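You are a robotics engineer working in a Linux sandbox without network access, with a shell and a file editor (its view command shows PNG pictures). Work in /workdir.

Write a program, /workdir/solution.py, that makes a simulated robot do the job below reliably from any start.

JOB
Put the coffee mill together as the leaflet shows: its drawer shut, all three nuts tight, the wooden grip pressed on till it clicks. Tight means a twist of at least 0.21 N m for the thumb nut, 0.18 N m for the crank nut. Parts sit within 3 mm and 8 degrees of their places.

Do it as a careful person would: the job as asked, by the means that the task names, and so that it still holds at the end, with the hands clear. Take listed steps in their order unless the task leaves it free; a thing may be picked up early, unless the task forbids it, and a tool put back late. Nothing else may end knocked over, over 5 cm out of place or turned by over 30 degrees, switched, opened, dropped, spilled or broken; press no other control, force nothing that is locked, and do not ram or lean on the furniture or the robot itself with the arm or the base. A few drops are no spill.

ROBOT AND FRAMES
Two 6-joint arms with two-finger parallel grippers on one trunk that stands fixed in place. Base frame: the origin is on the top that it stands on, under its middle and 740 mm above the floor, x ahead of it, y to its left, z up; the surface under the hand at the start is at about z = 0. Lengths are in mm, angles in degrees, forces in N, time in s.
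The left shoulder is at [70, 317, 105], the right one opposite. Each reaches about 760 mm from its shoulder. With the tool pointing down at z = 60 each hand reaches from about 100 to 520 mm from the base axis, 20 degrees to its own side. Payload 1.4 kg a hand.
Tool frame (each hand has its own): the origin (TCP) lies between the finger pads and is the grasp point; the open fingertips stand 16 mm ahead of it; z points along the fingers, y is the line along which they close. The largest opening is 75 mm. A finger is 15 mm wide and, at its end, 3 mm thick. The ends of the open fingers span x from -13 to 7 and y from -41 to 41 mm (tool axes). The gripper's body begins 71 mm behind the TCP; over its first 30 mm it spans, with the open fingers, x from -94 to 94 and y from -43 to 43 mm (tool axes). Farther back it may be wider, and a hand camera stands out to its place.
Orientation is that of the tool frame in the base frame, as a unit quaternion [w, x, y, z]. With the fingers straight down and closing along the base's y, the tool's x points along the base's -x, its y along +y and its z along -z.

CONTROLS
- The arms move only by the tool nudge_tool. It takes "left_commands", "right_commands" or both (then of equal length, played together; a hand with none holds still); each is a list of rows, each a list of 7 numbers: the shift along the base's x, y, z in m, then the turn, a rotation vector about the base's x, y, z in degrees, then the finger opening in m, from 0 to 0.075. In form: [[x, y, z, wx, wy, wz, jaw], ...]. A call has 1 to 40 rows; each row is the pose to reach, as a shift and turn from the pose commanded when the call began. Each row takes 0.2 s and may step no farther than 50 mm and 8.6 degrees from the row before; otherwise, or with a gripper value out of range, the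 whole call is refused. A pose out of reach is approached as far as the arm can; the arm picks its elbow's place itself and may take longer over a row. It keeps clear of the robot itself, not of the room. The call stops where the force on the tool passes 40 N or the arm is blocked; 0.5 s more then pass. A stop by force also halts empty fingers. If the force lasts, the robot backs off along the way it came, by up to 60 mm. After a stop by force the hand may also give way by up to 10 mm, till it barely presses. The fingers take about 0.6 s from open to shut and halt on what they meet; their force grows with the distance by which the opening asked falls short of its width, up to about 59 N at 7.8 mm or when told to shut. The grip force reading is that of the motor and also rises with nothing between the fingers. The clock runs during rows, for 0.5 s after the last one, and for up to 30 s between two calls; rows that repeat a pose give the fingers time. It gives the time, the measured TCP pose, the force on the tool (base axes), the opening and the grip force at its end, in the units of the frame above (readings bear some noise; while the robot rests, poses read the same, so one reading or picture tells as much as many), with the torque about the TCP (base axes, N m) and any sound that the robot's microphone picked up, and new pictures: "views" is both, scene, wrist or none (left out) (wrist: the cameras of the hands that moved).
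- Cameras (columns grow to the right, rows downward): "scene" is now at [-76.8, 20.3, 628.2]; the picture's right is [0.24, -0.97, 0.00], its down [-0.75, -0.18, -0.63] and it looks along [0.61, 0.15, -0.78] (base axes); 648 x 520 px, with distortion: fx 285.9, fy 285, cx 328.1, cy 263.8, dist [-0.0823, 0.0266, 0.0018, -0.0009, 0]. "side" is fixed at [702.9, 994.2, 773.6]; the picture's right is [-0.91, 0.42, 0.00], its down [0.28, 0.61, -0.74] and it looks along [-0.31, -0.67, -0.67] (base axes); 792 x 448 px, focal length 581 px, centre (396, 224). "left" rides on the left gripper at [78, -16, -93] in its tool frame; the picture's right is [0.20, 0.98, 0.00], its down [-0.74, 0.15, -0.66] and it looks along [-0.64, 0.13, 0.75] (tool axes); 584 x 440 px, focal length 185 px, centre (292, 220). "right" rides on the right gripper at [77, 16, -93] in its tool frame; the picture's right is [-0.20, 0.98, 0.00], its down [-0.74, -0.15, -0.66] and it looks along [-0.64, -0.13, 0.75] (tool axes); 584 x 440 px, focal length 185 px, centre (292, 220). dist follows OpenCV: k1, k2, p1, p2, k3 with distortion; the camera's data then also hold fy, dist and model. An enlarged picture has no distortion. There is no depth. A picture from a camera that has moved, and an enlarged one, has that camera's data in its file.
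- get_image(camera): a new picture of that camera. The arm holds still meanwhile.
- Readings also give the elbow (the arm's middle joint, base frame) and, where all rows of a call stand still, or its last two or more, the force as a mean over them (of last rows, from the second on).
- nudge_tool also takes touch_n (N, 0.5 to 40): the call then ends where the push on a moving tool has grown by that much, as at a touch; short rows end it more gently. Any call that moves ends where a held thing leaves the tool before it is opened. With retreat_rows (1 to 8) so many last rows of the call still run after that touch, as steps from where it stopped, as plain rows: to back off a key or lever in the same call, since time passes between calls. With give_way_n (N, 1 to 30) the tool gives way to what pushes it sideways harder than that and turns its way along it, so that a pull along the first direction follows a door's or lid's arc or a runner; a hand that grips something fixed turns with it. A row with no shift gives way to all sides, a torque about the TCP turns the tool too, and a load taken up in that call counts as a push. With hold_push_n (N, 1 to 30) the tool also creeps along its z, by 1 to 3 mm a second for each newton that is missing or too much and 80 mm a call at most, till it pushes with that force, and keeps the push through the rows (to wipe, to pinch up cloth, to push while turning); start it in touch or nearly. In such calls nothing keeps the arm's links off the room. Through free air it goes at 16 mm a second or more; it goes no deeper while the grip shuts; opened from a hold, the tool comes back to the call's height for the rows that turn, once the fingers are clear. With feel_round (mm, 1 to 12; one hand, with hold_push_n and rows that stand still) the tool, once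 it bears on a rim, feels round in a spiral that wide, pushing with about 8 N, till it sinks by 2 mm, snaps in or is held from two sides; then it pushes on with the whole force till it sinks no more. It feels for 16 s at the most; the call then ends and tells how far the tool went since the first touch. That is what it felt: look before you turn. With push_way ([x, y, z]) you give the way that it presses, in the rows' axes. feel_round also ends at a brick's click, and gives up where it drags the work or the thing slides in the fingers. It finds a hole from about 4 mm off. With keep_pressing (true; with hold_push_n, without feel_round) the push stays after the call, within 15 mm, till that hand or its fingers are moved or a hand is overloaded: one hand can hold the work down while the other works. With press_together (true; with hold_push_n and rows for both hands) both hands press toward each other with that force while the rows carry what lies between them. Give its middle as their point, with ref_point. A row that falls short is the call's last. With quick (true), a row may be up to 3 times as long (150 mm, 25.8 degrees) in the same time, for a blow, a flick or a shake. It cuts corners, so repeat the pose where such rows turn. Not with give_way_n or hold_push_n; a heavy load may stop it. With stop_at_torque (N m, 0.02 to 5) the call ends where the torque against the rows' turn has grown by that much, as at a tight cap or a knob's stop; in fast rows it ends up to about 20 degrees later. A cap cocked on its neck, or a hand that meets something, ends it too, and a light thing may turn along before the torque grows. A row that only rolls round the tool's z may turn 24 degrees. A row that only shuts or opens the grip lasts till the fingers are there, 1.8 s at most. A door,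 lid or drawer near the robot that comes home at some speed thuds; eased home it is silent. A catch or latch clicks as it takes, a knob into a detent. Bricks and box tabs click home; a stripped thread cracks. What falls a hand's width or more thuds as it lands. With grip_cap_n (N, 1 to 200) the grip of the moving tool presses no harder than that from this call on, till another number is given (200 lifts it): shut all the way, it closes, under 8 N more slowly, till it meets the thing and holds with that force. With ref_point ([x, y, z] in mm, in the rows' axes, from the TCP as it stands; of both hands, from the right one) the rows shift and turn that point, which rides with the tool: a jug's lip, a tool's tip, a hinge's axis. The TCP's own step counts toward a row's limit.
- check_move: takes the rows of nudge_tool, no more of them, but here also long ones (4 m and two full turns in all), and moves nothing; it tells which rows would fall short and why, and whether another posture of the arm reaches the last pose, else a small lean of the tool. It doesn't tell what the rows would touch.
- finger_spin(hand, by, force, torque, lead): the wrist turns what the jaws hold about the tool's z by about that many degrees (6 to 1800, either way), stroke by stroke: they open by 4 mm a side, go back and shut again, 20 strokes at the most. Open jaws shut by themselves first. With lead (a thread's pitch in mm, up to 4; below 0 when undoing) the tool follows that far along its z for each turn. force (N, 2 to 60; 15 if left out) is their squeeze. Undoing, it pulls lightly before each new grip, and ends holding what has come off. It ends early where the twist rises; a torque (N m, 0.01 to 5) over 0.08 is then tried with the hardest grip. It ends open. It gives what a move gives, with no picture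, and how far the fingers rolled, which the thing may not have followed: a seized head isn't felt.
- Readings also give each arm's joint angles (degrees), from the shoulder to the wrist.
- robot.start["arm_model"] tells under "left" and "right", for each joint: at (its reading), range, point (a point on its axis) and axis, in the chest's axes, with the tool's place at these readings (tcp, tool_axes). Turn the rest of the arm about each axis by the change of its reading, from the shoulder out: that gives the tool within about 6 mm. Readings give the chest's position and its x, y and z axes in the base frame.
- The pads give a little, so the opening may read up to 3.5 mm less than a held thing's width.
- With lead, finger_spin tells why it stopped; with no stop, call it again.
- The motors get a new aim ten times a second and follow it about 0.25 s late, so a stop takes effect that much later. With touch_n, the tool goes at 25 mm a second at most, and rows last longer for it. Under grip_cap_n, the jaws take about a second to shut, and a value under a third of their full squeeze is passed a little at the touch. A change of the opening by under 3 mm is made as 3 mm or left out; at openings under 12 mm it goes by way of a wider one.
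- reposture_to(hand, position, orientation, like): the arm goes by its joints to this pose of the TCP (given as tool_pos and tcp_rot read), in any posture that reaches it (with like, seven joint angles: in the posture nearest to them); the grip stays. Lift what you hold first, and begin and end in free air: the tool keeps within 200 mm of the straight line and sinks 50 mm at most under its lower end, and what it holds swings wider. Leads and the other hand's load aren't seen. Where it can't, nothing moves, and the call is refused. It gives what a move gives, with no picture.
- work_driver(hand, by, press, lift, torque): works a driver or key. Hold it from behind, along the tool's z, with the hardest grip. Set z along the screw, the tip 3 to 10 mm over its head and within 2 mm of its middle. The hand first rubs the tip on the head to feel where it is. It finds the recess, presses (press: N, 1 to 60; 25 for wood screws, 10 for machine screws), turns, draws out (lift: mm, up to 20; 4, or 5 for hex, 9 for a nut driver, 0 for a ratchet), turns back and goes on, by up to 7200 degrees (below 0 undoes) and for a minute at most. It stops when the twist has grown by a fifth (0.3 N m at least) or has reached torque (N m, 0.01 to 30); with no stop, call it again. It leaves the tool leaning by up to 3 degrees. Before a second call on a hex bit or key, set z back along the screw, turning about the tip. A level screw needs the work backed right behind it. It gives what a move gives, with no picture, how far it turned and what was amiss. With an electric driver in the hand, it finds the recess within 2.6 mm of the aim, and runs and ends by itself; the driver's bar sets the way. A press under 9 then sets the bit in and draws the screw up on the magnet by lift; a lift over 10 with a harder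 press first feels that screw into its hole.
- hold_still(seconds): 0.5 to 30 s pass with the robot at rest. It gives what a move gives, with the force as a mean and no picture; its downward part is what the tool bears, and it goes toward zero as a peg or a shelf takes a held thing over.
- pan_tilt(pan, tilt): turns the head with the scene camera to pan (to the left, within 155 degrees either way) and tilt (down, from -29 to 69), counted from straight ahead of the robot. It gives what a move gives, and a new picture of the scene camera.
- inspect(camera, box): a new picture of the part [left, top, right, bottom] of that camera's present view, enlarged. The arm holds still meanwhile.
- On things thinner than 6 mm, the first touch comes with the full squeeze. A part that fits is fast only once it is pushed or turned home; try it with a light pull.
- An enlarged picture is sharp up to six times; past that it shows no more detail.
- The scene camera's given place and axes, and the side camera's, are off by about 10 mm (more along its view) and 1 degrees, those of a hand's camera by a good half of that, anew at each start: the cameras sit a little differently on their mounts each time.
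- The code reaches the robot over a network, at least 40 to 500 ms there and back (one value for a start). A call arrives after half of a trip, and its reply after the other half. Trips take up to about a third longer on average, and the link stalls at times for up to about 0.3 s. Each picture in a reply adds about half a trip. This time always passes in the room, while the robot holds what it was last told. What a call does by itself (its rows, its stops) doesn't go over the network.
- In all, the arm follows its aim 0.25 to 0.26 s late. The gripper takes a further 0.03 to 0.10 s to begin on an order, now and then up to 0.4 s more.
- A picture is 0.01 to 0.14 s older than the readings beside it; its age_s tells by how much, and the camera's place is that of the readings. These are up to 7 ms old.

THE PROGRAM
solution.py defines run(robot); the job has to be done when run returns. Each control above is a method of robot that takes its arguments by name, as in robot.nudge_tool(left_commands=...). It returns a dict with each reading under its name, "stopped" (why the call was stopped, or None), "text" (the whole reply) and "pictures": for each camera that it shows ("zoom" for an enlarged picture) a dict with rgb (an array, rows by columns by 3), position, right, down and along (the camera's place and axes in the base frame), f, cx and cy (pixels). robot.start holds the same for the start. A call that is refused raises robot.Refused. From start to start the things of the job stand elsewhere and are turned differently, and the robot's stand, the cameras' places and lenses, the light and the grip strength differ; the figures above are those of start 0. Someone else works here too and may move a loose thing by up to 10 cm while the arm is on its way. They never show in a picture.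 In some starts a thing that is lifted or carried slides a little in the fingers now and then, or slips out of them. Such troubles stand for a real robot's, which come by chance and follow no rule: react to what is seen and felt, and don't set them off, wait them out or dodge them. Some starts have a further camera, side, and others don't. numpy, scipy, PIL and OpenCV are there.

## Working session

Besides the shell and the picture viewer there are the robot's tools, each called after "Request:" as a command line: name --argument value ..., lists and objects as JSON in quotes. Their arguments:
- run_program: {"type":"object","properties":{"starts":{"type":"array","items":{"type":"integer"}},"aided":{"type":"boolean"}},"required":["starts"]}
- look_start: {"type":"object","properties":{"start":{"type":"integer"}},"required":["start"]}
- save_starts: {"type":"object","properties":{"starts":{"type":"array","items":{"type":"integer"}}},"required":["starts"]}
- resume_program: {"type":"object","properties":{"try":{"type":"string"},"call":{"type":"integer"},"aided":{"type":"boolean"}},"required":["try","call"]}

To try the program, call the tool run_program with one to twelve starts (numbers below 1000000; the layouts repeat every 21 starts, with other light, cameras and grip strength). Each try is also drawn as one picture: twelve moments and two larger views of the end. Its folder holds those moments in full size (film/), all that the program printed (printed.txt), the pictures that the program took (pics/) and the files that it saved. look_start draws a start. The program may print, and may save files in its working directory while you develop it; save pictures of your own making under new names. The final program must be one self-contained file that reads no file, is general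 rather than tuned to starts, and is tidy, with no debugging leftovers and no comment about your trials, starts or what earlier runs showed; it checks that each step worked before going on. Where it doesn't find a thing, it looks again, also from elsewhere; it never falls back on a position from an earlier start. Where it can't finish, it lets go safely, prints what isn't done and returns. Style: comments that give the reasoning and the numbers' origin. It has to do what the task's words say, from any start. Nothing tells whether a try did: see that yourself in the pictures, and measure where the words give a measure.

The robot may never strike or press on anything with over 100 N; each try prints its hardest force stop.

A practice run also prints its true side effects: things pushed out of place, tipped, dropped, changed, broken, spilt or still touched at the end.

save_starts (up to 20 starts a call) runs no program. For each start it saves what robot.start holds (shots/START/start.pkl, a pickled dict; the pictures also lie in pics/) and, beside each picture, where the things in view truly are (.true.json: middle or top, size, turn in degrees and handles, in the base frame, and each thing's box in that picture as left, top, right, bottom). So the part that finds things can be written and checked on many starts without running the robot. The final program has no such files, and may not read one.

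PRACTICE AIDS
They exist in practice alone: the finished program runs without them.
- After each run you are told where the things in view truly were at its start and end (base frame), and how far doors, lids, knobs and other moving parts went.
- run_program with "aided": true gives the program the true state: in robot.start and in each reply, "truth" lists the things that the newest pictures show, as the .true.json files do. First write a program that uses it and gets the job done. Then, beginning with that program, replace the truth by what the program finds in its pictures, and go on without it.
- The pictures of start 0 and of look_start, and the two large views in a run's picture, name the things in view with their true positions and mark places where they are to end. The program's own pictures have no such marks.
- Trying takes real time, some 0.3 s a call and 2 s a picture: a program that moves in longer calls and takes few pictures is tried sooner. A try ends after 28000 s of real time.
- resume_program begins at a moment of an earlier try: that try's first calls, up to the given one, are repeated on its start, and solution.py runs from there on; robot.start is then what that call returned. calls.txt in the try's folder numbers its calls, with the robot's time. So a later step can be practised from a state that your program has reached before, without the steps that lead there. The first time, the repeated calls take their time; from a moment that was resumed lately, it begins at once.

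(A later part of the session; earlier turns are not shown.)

View /workdir/tmp/a.png

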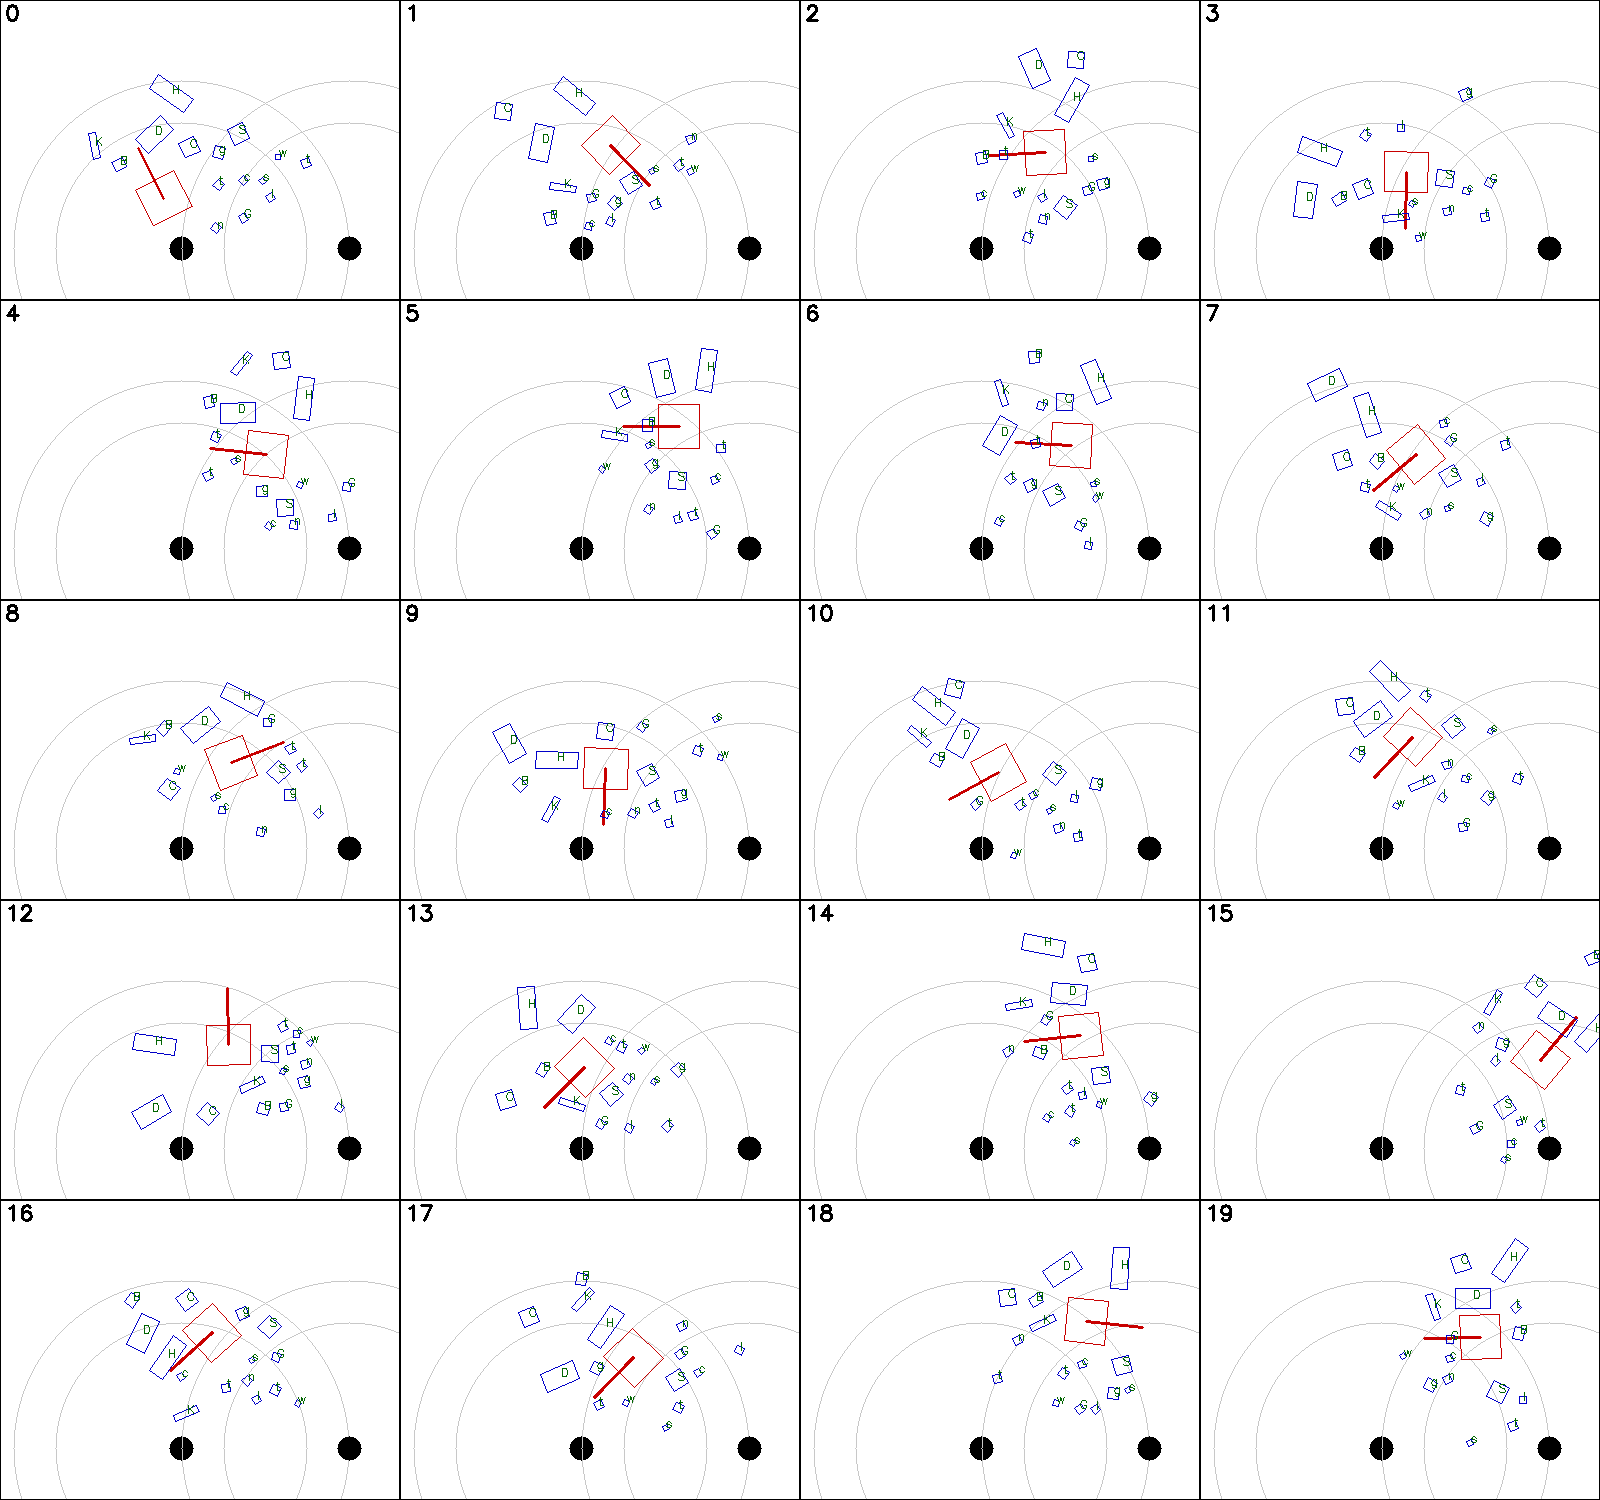

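```bash
cd /workdir; ls; ls src tmp runs; wc -l src/*.py
```

```text
__pycache__
dev.py
layouts.json
mk
mont.py
pics
py
runs
shapefit.py
shots
solution.py
src
start0
sv.py
tmp
runs:
002_start7
003_start7
004_start10
004_start13
004_start3
004_start9
005_start7
006_start9
007_start9
008_start13
008_start24
008_start31
008_start9
009_start13
010_start13
011_start13
012_start13
013_start13
014_start13
015_start13
016_start13
017_start13
018_start13
019_start13
020_start13
021_start13
022_start13
023_start13
024_start13

src:
a_geom.py
b_mesh.py
c_parts.py
d_vision.py
e_bearings.py
f_room.py
g_rig.py
h_bench.py
j_hands.py
x_basic.py
x_dev.py

tmp:
C7.pkl
a.png
b.png
caseT.pkl
e1.py
e2.py
e3.py
e4.py
e5.py
e6.py
e7.py
e8.py
f.py
k.py
kin.pkl
lay.py
lay2.py
lay3.py
lay4.py
lib1.py
log.txt
m0.png
m12.png
m18.png
m6.png
pnp.py
replies.txt
t.py
t2.py
t3.py
  181 src/a_geom.py
   94 src/b_mesh.py
  121 src/c_parts.py
  282 src/d_vision.py
  133 src/e_bearings.py
  173 src/f_room.py
  150 src/g_rig.py
  114 src/h_bench.py
  100 src/j_hands.py
   59 src/x_basic.py
   71 src/x_dev.py
 1478 total
```

```bash
cd /workdir; cat src/a_geom.py src/b_mesh.py src/c_parts.py
```

```text
import itertools
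import math
import time

import cv2
import numpy as np
from scipy import ndimage, optimize
from scipy.spatial.transform import Rotation

# --------------------------------------------------------------------------------------
# Poses. A pose is a 4 x 4 matrix; lengths are in mm and angles in degrees throughout.
# --------------------------------------------------------------------------------------

X, Y, Z = np.eye(3)


def vec(*values):
    return np.array(values, float)


def unit(v):
    v = np.asarray(v, float)
    return v / (np.linalg.norm(v) + 1e-12)


def norm(v):
    return float(np.linalg.norm(v))


def wrap(angle, period=360.0):
    return (angle + period / 2) % period - period / 2


def rot(rotvec):
    """Rotation matrix of a rotation vector in degrees."""
    return cv2.Rodrigues(np.radians(np.asarray(rotvec, float)))[0]


def rotvec(R):
    return np.degrees(Rotation.from_matrix(R[:3, :3]).as_rotvec())


def rx(a):
    c, s = math.cos(math.radians(a)), math.sin(math.radians(a))
    return np.array([[1, 0, 0], [0, c, -s], [0, s, c]])


def ry(a):
    c, s = math.cos(math.radians(a)), math.sin(math.radians(a))
    return np.array([[c, 0, s], [0, 1, 0], [-s, 0, c]])


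def rz(a):
    c, s = math.cos(math.radians(a)), math.sin(math.radians(a))
    return np.array([[c, -s, 0], [s, c, 0], [0, 0, 1]])


def pose(p=(0, 0, 0), R=None):
    T = np.eye(4)
    T[:3, 3] = p
    if R is not None:
        T[:3, :3] = R
    return T


def flat(x, y, yaw=0.0, z=0.0):
    """Pose of a thing that stands upright."""
    return pose((x, y, z), rz(yaw))


def inv(T):
    return pose(-T[:3, :3].T @ T[:3, 3], T[:3, :3].T)


def apply(T, points):
    return np.asarray(points, float) @ T[:3, :3].T + T[:3, 3]


def shifted(T, shift):
    return pose(T[:3, 3] + shift, T[:3, :3])


def turned(T, turn, about):
    """T turned by a rotation vector (base axes) about a point."""
    R = rot(turn)
    return pose(about + R @ (T[:3, 3] - about), R @ T[:3, :3])


def between(A, B, share):
    turn = rotvec(B[:3, :3] @ A[:3, :3].T)
    return pose(A[:3, 3] + share * (B[:3, 3] - A[:3, 3]), rot(share * turn) @ A[:3, :3])


def apart(A, B):
    """Distance and angle between two poses."""
    return norm(A[:3, 3] - B[:3, 3]), norm(rotvec(A[:3, :3] @ B[:3, :3].T))


def heading(v):
    return math.degrees(math.atan2(v[1], v[0]))


def along(angle):
    return rz(angle)[:, 0]


def yaw_of(T):
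    return heading(T[:3, 0])


def tilt_of(T):
    return math.degrees(math.acos(np.clip(T[2, 2], -1, 1)))


def tool_rot(facing, lean=0.0):
    """Tool axes with the jaws closing level. The hand camera looks toward `facing`; a positive
    lean tips the fingers that way too (camera low), a negative one lifts the camera."""
    return rz(facing) @ ry(180 - lean)


# --------------------------------------------------------------------------------------
# Arm kinematics. The link lengths and ranges are those of robot.start["arm_model"].
# Joints, alike for both arms: azimuth, shoulder, elbow, wrist pitch, wrist yaw, roll.
# --------------------------------------------------------------------------------------

SIDES = ("left", "right")
ARM_FOOT = {"left": vec(60, 300, 105), "right": vec(60, -300, 105)}
SHOULDER_OUT, UPPER_ARM, FOREARM, WRIST = 20.0, 264.0, vec(-60, 0, 245), 74.0
HAND = vec(44, 0, 166.3)            # the TCP, from where the wrist's yaw and roll axes cross
FOREARM_LENGTH = norm(FOREARM)
FOREARM_BEND = math.degrees(math.atan2(-FOREARM[0], FOREARM[2]))
# The elbow is straight at FOREARM_BEND; it is kept 10 degrees short of that, where the arm
# could no longer follow a row outward. The rest stay 4 degrees inside their stops.
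JOINT_LOW = vec(-144, -84, FOREARM_BEND + 10, -84, -80, -114)
JOINT_HIGH = vec(144, 114, 171, 85, 80, 114)


def joints_from_reading(side, angles):
    sign = -1 if side == "left" else 1
    return vec(sign * angles[0], angles[1], angles[3], angles[4], sign * (angles[5] - 90), sign * angles[6])


def arm_points(side, q):
    """Shoulder, elbow, wrist, the wrist's crossing point, and the tool's pose."""
    R = rz(q[0])
    shoulder = ARM_FOOT[side] + R[:, 0] * SHOULDER_OUT
    elbow = shoulder + R @ ry(q[1])[:, 2] * UPPER_ARM
    wrist = elbow + R @ ry(q[1] + q[2]) @ FOREARM
    R = R @ ry(q[1] + q[2] + q[3])
    cross = wrist + R[:, 2] * WRIST
    R = R @ rx(q[4]) @ rz(q[5])
    return shoulder, elbow, wrist, cross, pose(cross + R @ HAND, R)


def forward(side, q):
    return arm_points(side, q)[4]


def solve_arm(side, T):
    """Joint angles for a tool pose, whatever their ranges; None if the arm is too short."""
    d = T[:3, 3] - T[:3, :3] @ HAND - ARM_FOOT[side]
    azimuth = heading(d)
    M = rz(-azimuth) @ T[:3, :3]
    yaw = math.asin(max(-1.0, min(1.0, -M[1, 2])))
    pitch = math.atan2(M[0, 2], M[2, 2]) % (2 * math.pi)
    roll = math.atan2(M[1, 0], M[1, 1])
    out = math.hypot(d[0], d[1]) - SHOULDER_OUT - WRIST * math.sin(pitch)
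    up = d[2] - WRIST * math.cos(pitch)
    cosine = (out ** 2 + up ** 2 - UPPER_ARM ** 2 - FOREARM_LENGTH ** 2) / (2 * UPPER_ARM * FOREARM_LENGTH)
    if abs(cosine) > 1:
        return None
    bend = math.acos(cosine)
    shoulder = math.atan2(out, up) - math.atan2(FOREARM_LENGTH * math.sin(bend), UPPER_ARM + FOREARM_LENGTH * cosine)
    shoulder, elbow = math.degrees(shoulder), math.degrees(bend) + FOREARM_BEND
    return vec(azimuth, shoulder, elbow, math.degrees(pitch) - shoulder - elbow, math.degrees(yaw), math.degrees(roll))


def slack(side, T):
    """Degrees that the tightest joint has left at this tool pose; below 0 it is out of reach."""
    q = solve_arm(side, T)
    return -99.0 if q is None else float(min((q - JOINT_LOW).min(), (JOINT_HIGH - q).min()))


# --------------------------------------------------------------------------------------
# Meshes, for drawing a thing's edges into a picture and for telling what hides what.
# --------------------------------------------------------------------------------------

class Mesh:
    """Triangles, each with the name of its paint, and the edges between them."""

    def __init__(self, points, faces, paints, edges=None):
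        self.points, self.faces, self.paints = np.asarray(points, float), np.asarray(faces), np.asarray(paints)
        a, b, c = self.points[self.faces].transpose(1, 0, 2)
        normals = np.cross(b - a, c - a)
        self.areas = np.linalg.norm(normals, axis=1) / 2
        self.normals = normals / (2 * self.areas[:, None] + 1e-12)
        self.edges = self._find_edges() if edges is None else edges      # two ends, two faces
        left, right = self.edges[:, 2], self.edges[:, 3]
        # A bend of over 28 degrees, or a change of paint, shows as a line from any side.
        self.creased = (((self.normals[left] * self.normals[right]).sum(1) < 0.88)
                        | (self.paints[left] != self.paints[right]))

    def _find_edges(self):
        owner = {}
        for k, (a, b, c) in enumerate(self.faces.tolist()):
            owner.update({(a, b): k, (b, c): k, (c, a): k})
        return np.array([(a, b, k, owner[b, a]) for (a, b), k in owner.items() if a < b and (b, a) in owner])

    def __add__(self, other):
        n, m = len(self.points), len(self.faces)
        return Mesh(np.vstack([self.points, other.points]), np.vstack([self.faces, other.faces + n]),
                    np.concatenate([self.paints, other.paints]), np.vstack([self.edges, other.edges + (n, n, m, m)]))

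    def at(self, T):
        return Mesh(apply(T, self.points), self.faces, self.paints, self.edges)


def join(meshes):
    return sum(meshes[1:], meshes[0])


def loft(loops, paint, hollow=False):
    """Skin over anticlockwise loops of equally many points, from the bottom up. A hollow body's
    loops go up outside and down inside; any other gets a cap at each end."""
    loops = np.asarray(loops, float)
    count, n = loops.shape[:2]
    paints = [paint] * (count + 1) if isinstance(paint, str) else list(paint)
    i, j = np.arange(n), (np.arange(n) + 1) % n
    points, faces, colours = list(loops.reshape(-1, 3)), [], []
    for k in range(count if hollow else count - 1):
        low, high = k * n, (k + 1) % count * n
        faces += [np.c_[low + i, low + j, high + j], np.c_[low + i, high + j, high + i]]
        colours += [paints[k]] * (2 * n)
    if not hollow:
        points += [loops[0].mean(0), loops[-1].mean(0)]
        top = (count - 1) * n
        faces += [np.c_[j, i, np.full(n, count * n)], np.c_[top + i, top + j, np.full(n, count * n + 1)]]
        colours += [paints[0]] * n + [paints[count - 2]] * n
    return Mesh(points, np.vstack(faces), colours)


def level(outline, z):
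    return np.c_[outline, np.full(len(outline), float(z))]


def circle(radius, n=36):
    a = np.arange(n) * 2 * np.pi / n
    # The corners stand out by as much as the sides fall short, so the mean radius is true.
    return np.c_[np.cos(a), np.sin(a)] * radius * (1 + (np.pi / n) ** 2 / 3)


def polygon(flats, sides, n=36, first=0.0):
    """A regular polygon, given across its flats, drawn with n points; a corner lies at `first`."""
    a = np.radians(first) + np.arange(n) * 2 * np.pi / n
    off = (a - np.radians(first)) % (2 * np.pi / sides) - np.pi / sides
    return np.c_[np.cos(a), np.sin(a)] * (flats / 2 / np.cos(off))[:, None]


def rounded(width, depth, radius, per_corner=5):
    corners = ((1, 1), (-1, 1), (-1, -1), (1, -1))
    return np.array([vec(sx * (width / 2 - radius), sy * (depth / 2 - radius)) + radius * along(90 * k + a)[:2]
                     for k, (sx, sy) in enumerate(corners) for a in np.linspace(0, 90, per_corner)])


def lathe(profile, paint, hollow=True, n=36):
    """A turned part from (radius, height) pairs."""
    return loft([level(circle(r, n), z) for r, z in profile], paint, hollow)


def prism(outline, low, high, paint):
    return loft([level(outline, low), level(outline, high)], paint)


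def cuboid(x0, x1, y0, y1, z0, z1, paint):
    return prism(np.array([(x0, y0), (x1, y0), (x1, y1), (x0, y1)], float), z0, z1, paint)


# --------------------------------------------------------------------------------------
# The mill's parts. Sizes were measured by fitting these meshes to enlarged pictures.
# A part's frame lies at the bottom of its bore, z up. For keeping clear of it, a part is a
# few upright blocks: (x, y, half length, half width, rounding, bottom, top).
# --------------------------------------------------------------------------------------

CASE_TOP, HEX_FLOOR, STUD_OUT, STUD_TOP = 89.0, 81.0, 60.0, 109.0
SPINDLE_FOOT, SPINDLE_LENGTH, SQUARE_TOP = 65.0, 141.0, 128.0
CRANK_THROW = 70.0


def post(radius, low, high, x=0.0, y=0.0):
    return x, y, 0, 0, radius, low, high


def slab(x0, x1, y0, y1, low, high, rounding=0.0):
    return (x0 + x1) / 2, (y0 + y1) / 2, (x1 - x0) / 2 - rounding, (y1 - y0) / 2 - rounding, rounding, low, high


def ring(radius, height, paint):
    return lathe([(radius, 0), (radius, height), (4.8, height), (4.8, 0)], paint)


def stadium(x0, x1, radius):
    return np.array([vec(x, 0) + radius * along(a + turn)[:2] for x, turn in ((x1, 0), (x0, 180))
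                     for a in np.linspace(-90, 90, 13)])


def case_mesh():
    plate = rounded(156, 120, 6)
    recess = polygon(37.1, 6, 6)[[0, 1, 1, 1, 1, 2, 2, 2, 2, 3, 3, 4, 4, 4, 4, 5, 5, 5, 5, 0]] + plate * 1e-5
    stud = lathe([(3.9, CASE_TOP), (3.9, STUD_TOP - 1), (2.9, STUD_TOP)], "steel", False, 24)
    return join([cuboid(-75.5, 75.5, -79.7, 63.7, 0, 14, "plinth"),
                 cuboid(-65.8, -30.3, -54.9, 54.9, 14, 54, "walnut"), cuboid(30.3, 65.8, -54.9, 54.9, 14, 54, "walnut"),
                 cuboid(-65.8, 65.8, -54.9, 54.9, 54, 79, "walnut"), cuboid(-25, 25, -55.4, -54.9, 64.8, 75.3, "label"),
                 loft([level(plate, 81.2), level(plate, CASE_TOP), level(recess, CASE_TOP), level(recess, 79)], "walnut", True),
                 lathe([(7.9, 81), (7.9, 81.2), (4.25, 81.2), (4.25, 81)], "steel"),
                 stud.at(flat(STUD_OUT, 0)), stud.at(flat(-STUD_OUT, 0))])


def drawer_mesh():
    outer = np.array([(-26, 0), (26, 0), (26, 96), (-26, 96)], float)
    inner = np.array([(-22.3, 3.7), (22.3, 3.7), (22.3, 92.3), (-22.3, 92.3)])
    knob = lathe([(5.5, 0), (8.9, 18.5), (5.9, 22.5)], "brass", False, 24)
    return join([loft([level(outer, 0), level(outer, 35.5), level(inner, 35.5), level(inner, 3)], "beech"),
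                 cuboid(-35, 35, -7, 0, 0, 44, "beech"), knob.at(pose((0, -7, 23), rx(90)))])


def hopper_mesh():
    cup = lathe([(28.9, 0), (28.9, 5.2), (25.1, 5.2), (28.1, 22), (29, 58.3), (25.5, 58.3), (23.5, 20), (20, 0)], "red")
    lug = prism(stadium(20, STUD_OUT, 14.9), 0, 5.2, "red") + lathe([(4.9, 5.2), (4.9, 5.21)], "red", False).at(flat(STUD_OUT, 0))
    return join([cup, lug, lug.at(flat(0, 0, 180))])


def crank_mesh():
    hub = circle(11.9, 32)
    hole = polygon(7.2, 4, 32, 45)[np.arange(32) - 4]
    pin = lathe([(10.9, 0), (10.9, 10), (4, 10), (4, 28)], ["iron", "iron", "steel"], False)
    return join([loft([level(hub, 0), level(hub, 13.6), level(hole, 13.6), level(hole, 0)], "iron", True),
                 cuboid(9.6, CRANK_THROW - 8.4, -7, 7, 0, 10, "iron"), pin.at(flat(CRANK_THROW, 0))])


def spindle_mesh():
    return join([lathe([(4, 0), (4, 14), (8, 14), (8, 18)], "steel", False, 24),
                 prism(polygon(6, 4, 4, 45), 18, SQUARE_TOP, "steel"),
                 lathe([(3, SQUARE_TOP), (3, SPINDLE_LENGTH - 0.8), (2.2, SPINDLE_LENGTH)], "steel", False, 24)])


class Kind:
    """A sort of part. `period` is the turn after which it looks the same, 0 if it is round."""

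    def __init__(self, name, mesh, blocks=None, period=0):
        self.name, self.mesh, self.period = name, mesh, period
        low, high = mesh.points.min(0), mesh.points.max(0)
        self.middle, self.height = (low + high) / 2, high[2]
        self.radius = float(np.linalg.norm(mesh.points[:, :2] - self.middle[:2], axis=1).max())
        self.blocks = np.array(blocks or [post(self.radius, 0, self.height)], float)


CASE = Kind("mill case", case_mesh(), [slab(-76, 76, -80, 64, 0, 14), slab(-66, 66, -55, 55, 14, 81),
                                       slab(-78, 78, -60, 60, 81, CASE_TOP, 6),
                                       post(4, CASE_TOP, STUD_TOP, STUD_OUT), post(4, CASE_TOP, STUD_TOP, -STUD_OUT)], 360)
BLOCK = Kind("spindle's block", prism(rounded(60.4, 60.4, 2, 3), 0, 24, "beech"), [slab(-30, 30, -30, 30, 0, 24)], 90)
DRAWER = Kind("drawer", drawer_mesh(), [slab(-26, 26, 0, 96, 0, 36), slab(-35, 35, -7, 0, 0, 44), slab(-9, 9, -30, -7, 14, 32)], 360)
BURR = Kind("outer burr", loft([level(polygon(35.4, 6), 0), level(polygon(35.4, 6), 21), level(circle(13.9), 21),
                                level(circle(14.1), 0)], "steel", True), period=60)
SPINDLE = Kind("spindle", spindle_mesh(), [post(8, 14, 18), post(4.5, 0, SPINDLE_LENGTH)], 90)
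WASHER = Kind("thrust washer", ring(9.5, 8, "bronze"))
CONE = Kind("cone burr", lathe([(12, 0), (12, 4.8), (8, 22), (4.8, 22), (4.8, 0)], "steel"))
SLEEVE = Kind("sleeve", ring(9, 27, "white"))
HOPPER = Kind("hopper", hopper_mesh(), [post(29, 0, 58.5), slab(-75, 75, -15, 15, 0, 5.2, 15)], 180)
THUMB_NUT = Kind("thumb nut", lathe([(8, 0), (8, 3.5), (14.4, 3.5), (14.4, 15), (4.4, 15), (4.4, 0)], "black"))
COVER = Kind("hopper cover", lathe([(23.7, 0), (23.7, 7), (29, 7), (29, 16), (4.8, 16), (4.8, 0)], "black"))
GRIND_RING = Kind("grind ring", ring(18.5, 12, "brass"))
LOCK_RING = Kind("lock ring", ring(13, 8, "blue"))
CRANK = Kind("crank arm", crank_mesh(), [post(12, 0, 14), slab(0, CRANK_THROW, -7, 7, 0, 10),
                                         post(11, 0, 10, CRANK_THROW), post(4, 10, 28, CRANK_THROW)], 360)
CRANK_NUT = Kind("crank nut", lathe([(13.7, 0), (13.7, 15.3), (10, 18), (4, 20)], "steel", False))
GRIP = Kind("wooden grip", lathe([(3.8, 10), (3.8, 0), (12, 0), (12, 20.7), (13.9, 28), (12.8, 34), (5, 38)], "beech", False))

# --------------------------------------------------------------------------------------
# The hand, in the tool frame. A finger is a plate that widens and thickens toward its root.
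# Its sections were fitted to the hand camera's pictures: z; the front edge's x at the inner and
# outer face; the back edge's x; how far the inner face stands back; the thickness.
# --------------------------------------------------------------------------------------

FINGER = np.array([(-60, 11.8, 7.2, -88, 3.5, 26), (-50, 11.8, 7.2, -63.8, 2.95, 21.7), (-28, 11.9, 7.4, -44, 1.75, 12.5),
                   (-11.9, 8, 5.7, -29.7, 0.75, 7.55), (2.4, 10.5, 5.7, -17.3, 0.1, 5), (15.3, 5.4, 5.4, -5.5, 0.1, 2.85)])
FINGER_TIP = vec(0, 0, 15.3)


def finger_mesh(gap):
    """Both fingers at an opening. They are matt black, so only their outline shows."""
    loops = np.array([[(inner, back_off, z), (outer, thick, z), (back, back_off + 3.1 - 0.1 * z, z), (back, back_off, z)]
                      for z, inner, outer, back, back_off, thick in FINGER])
    one = loft(loops + (0, gap / 2, 0), "black")
    both = one + Mesh(one.points * (1, -1, 1), one.faces[:, ::-1], one.paints)
    both.creased[:] = False
    return both
```

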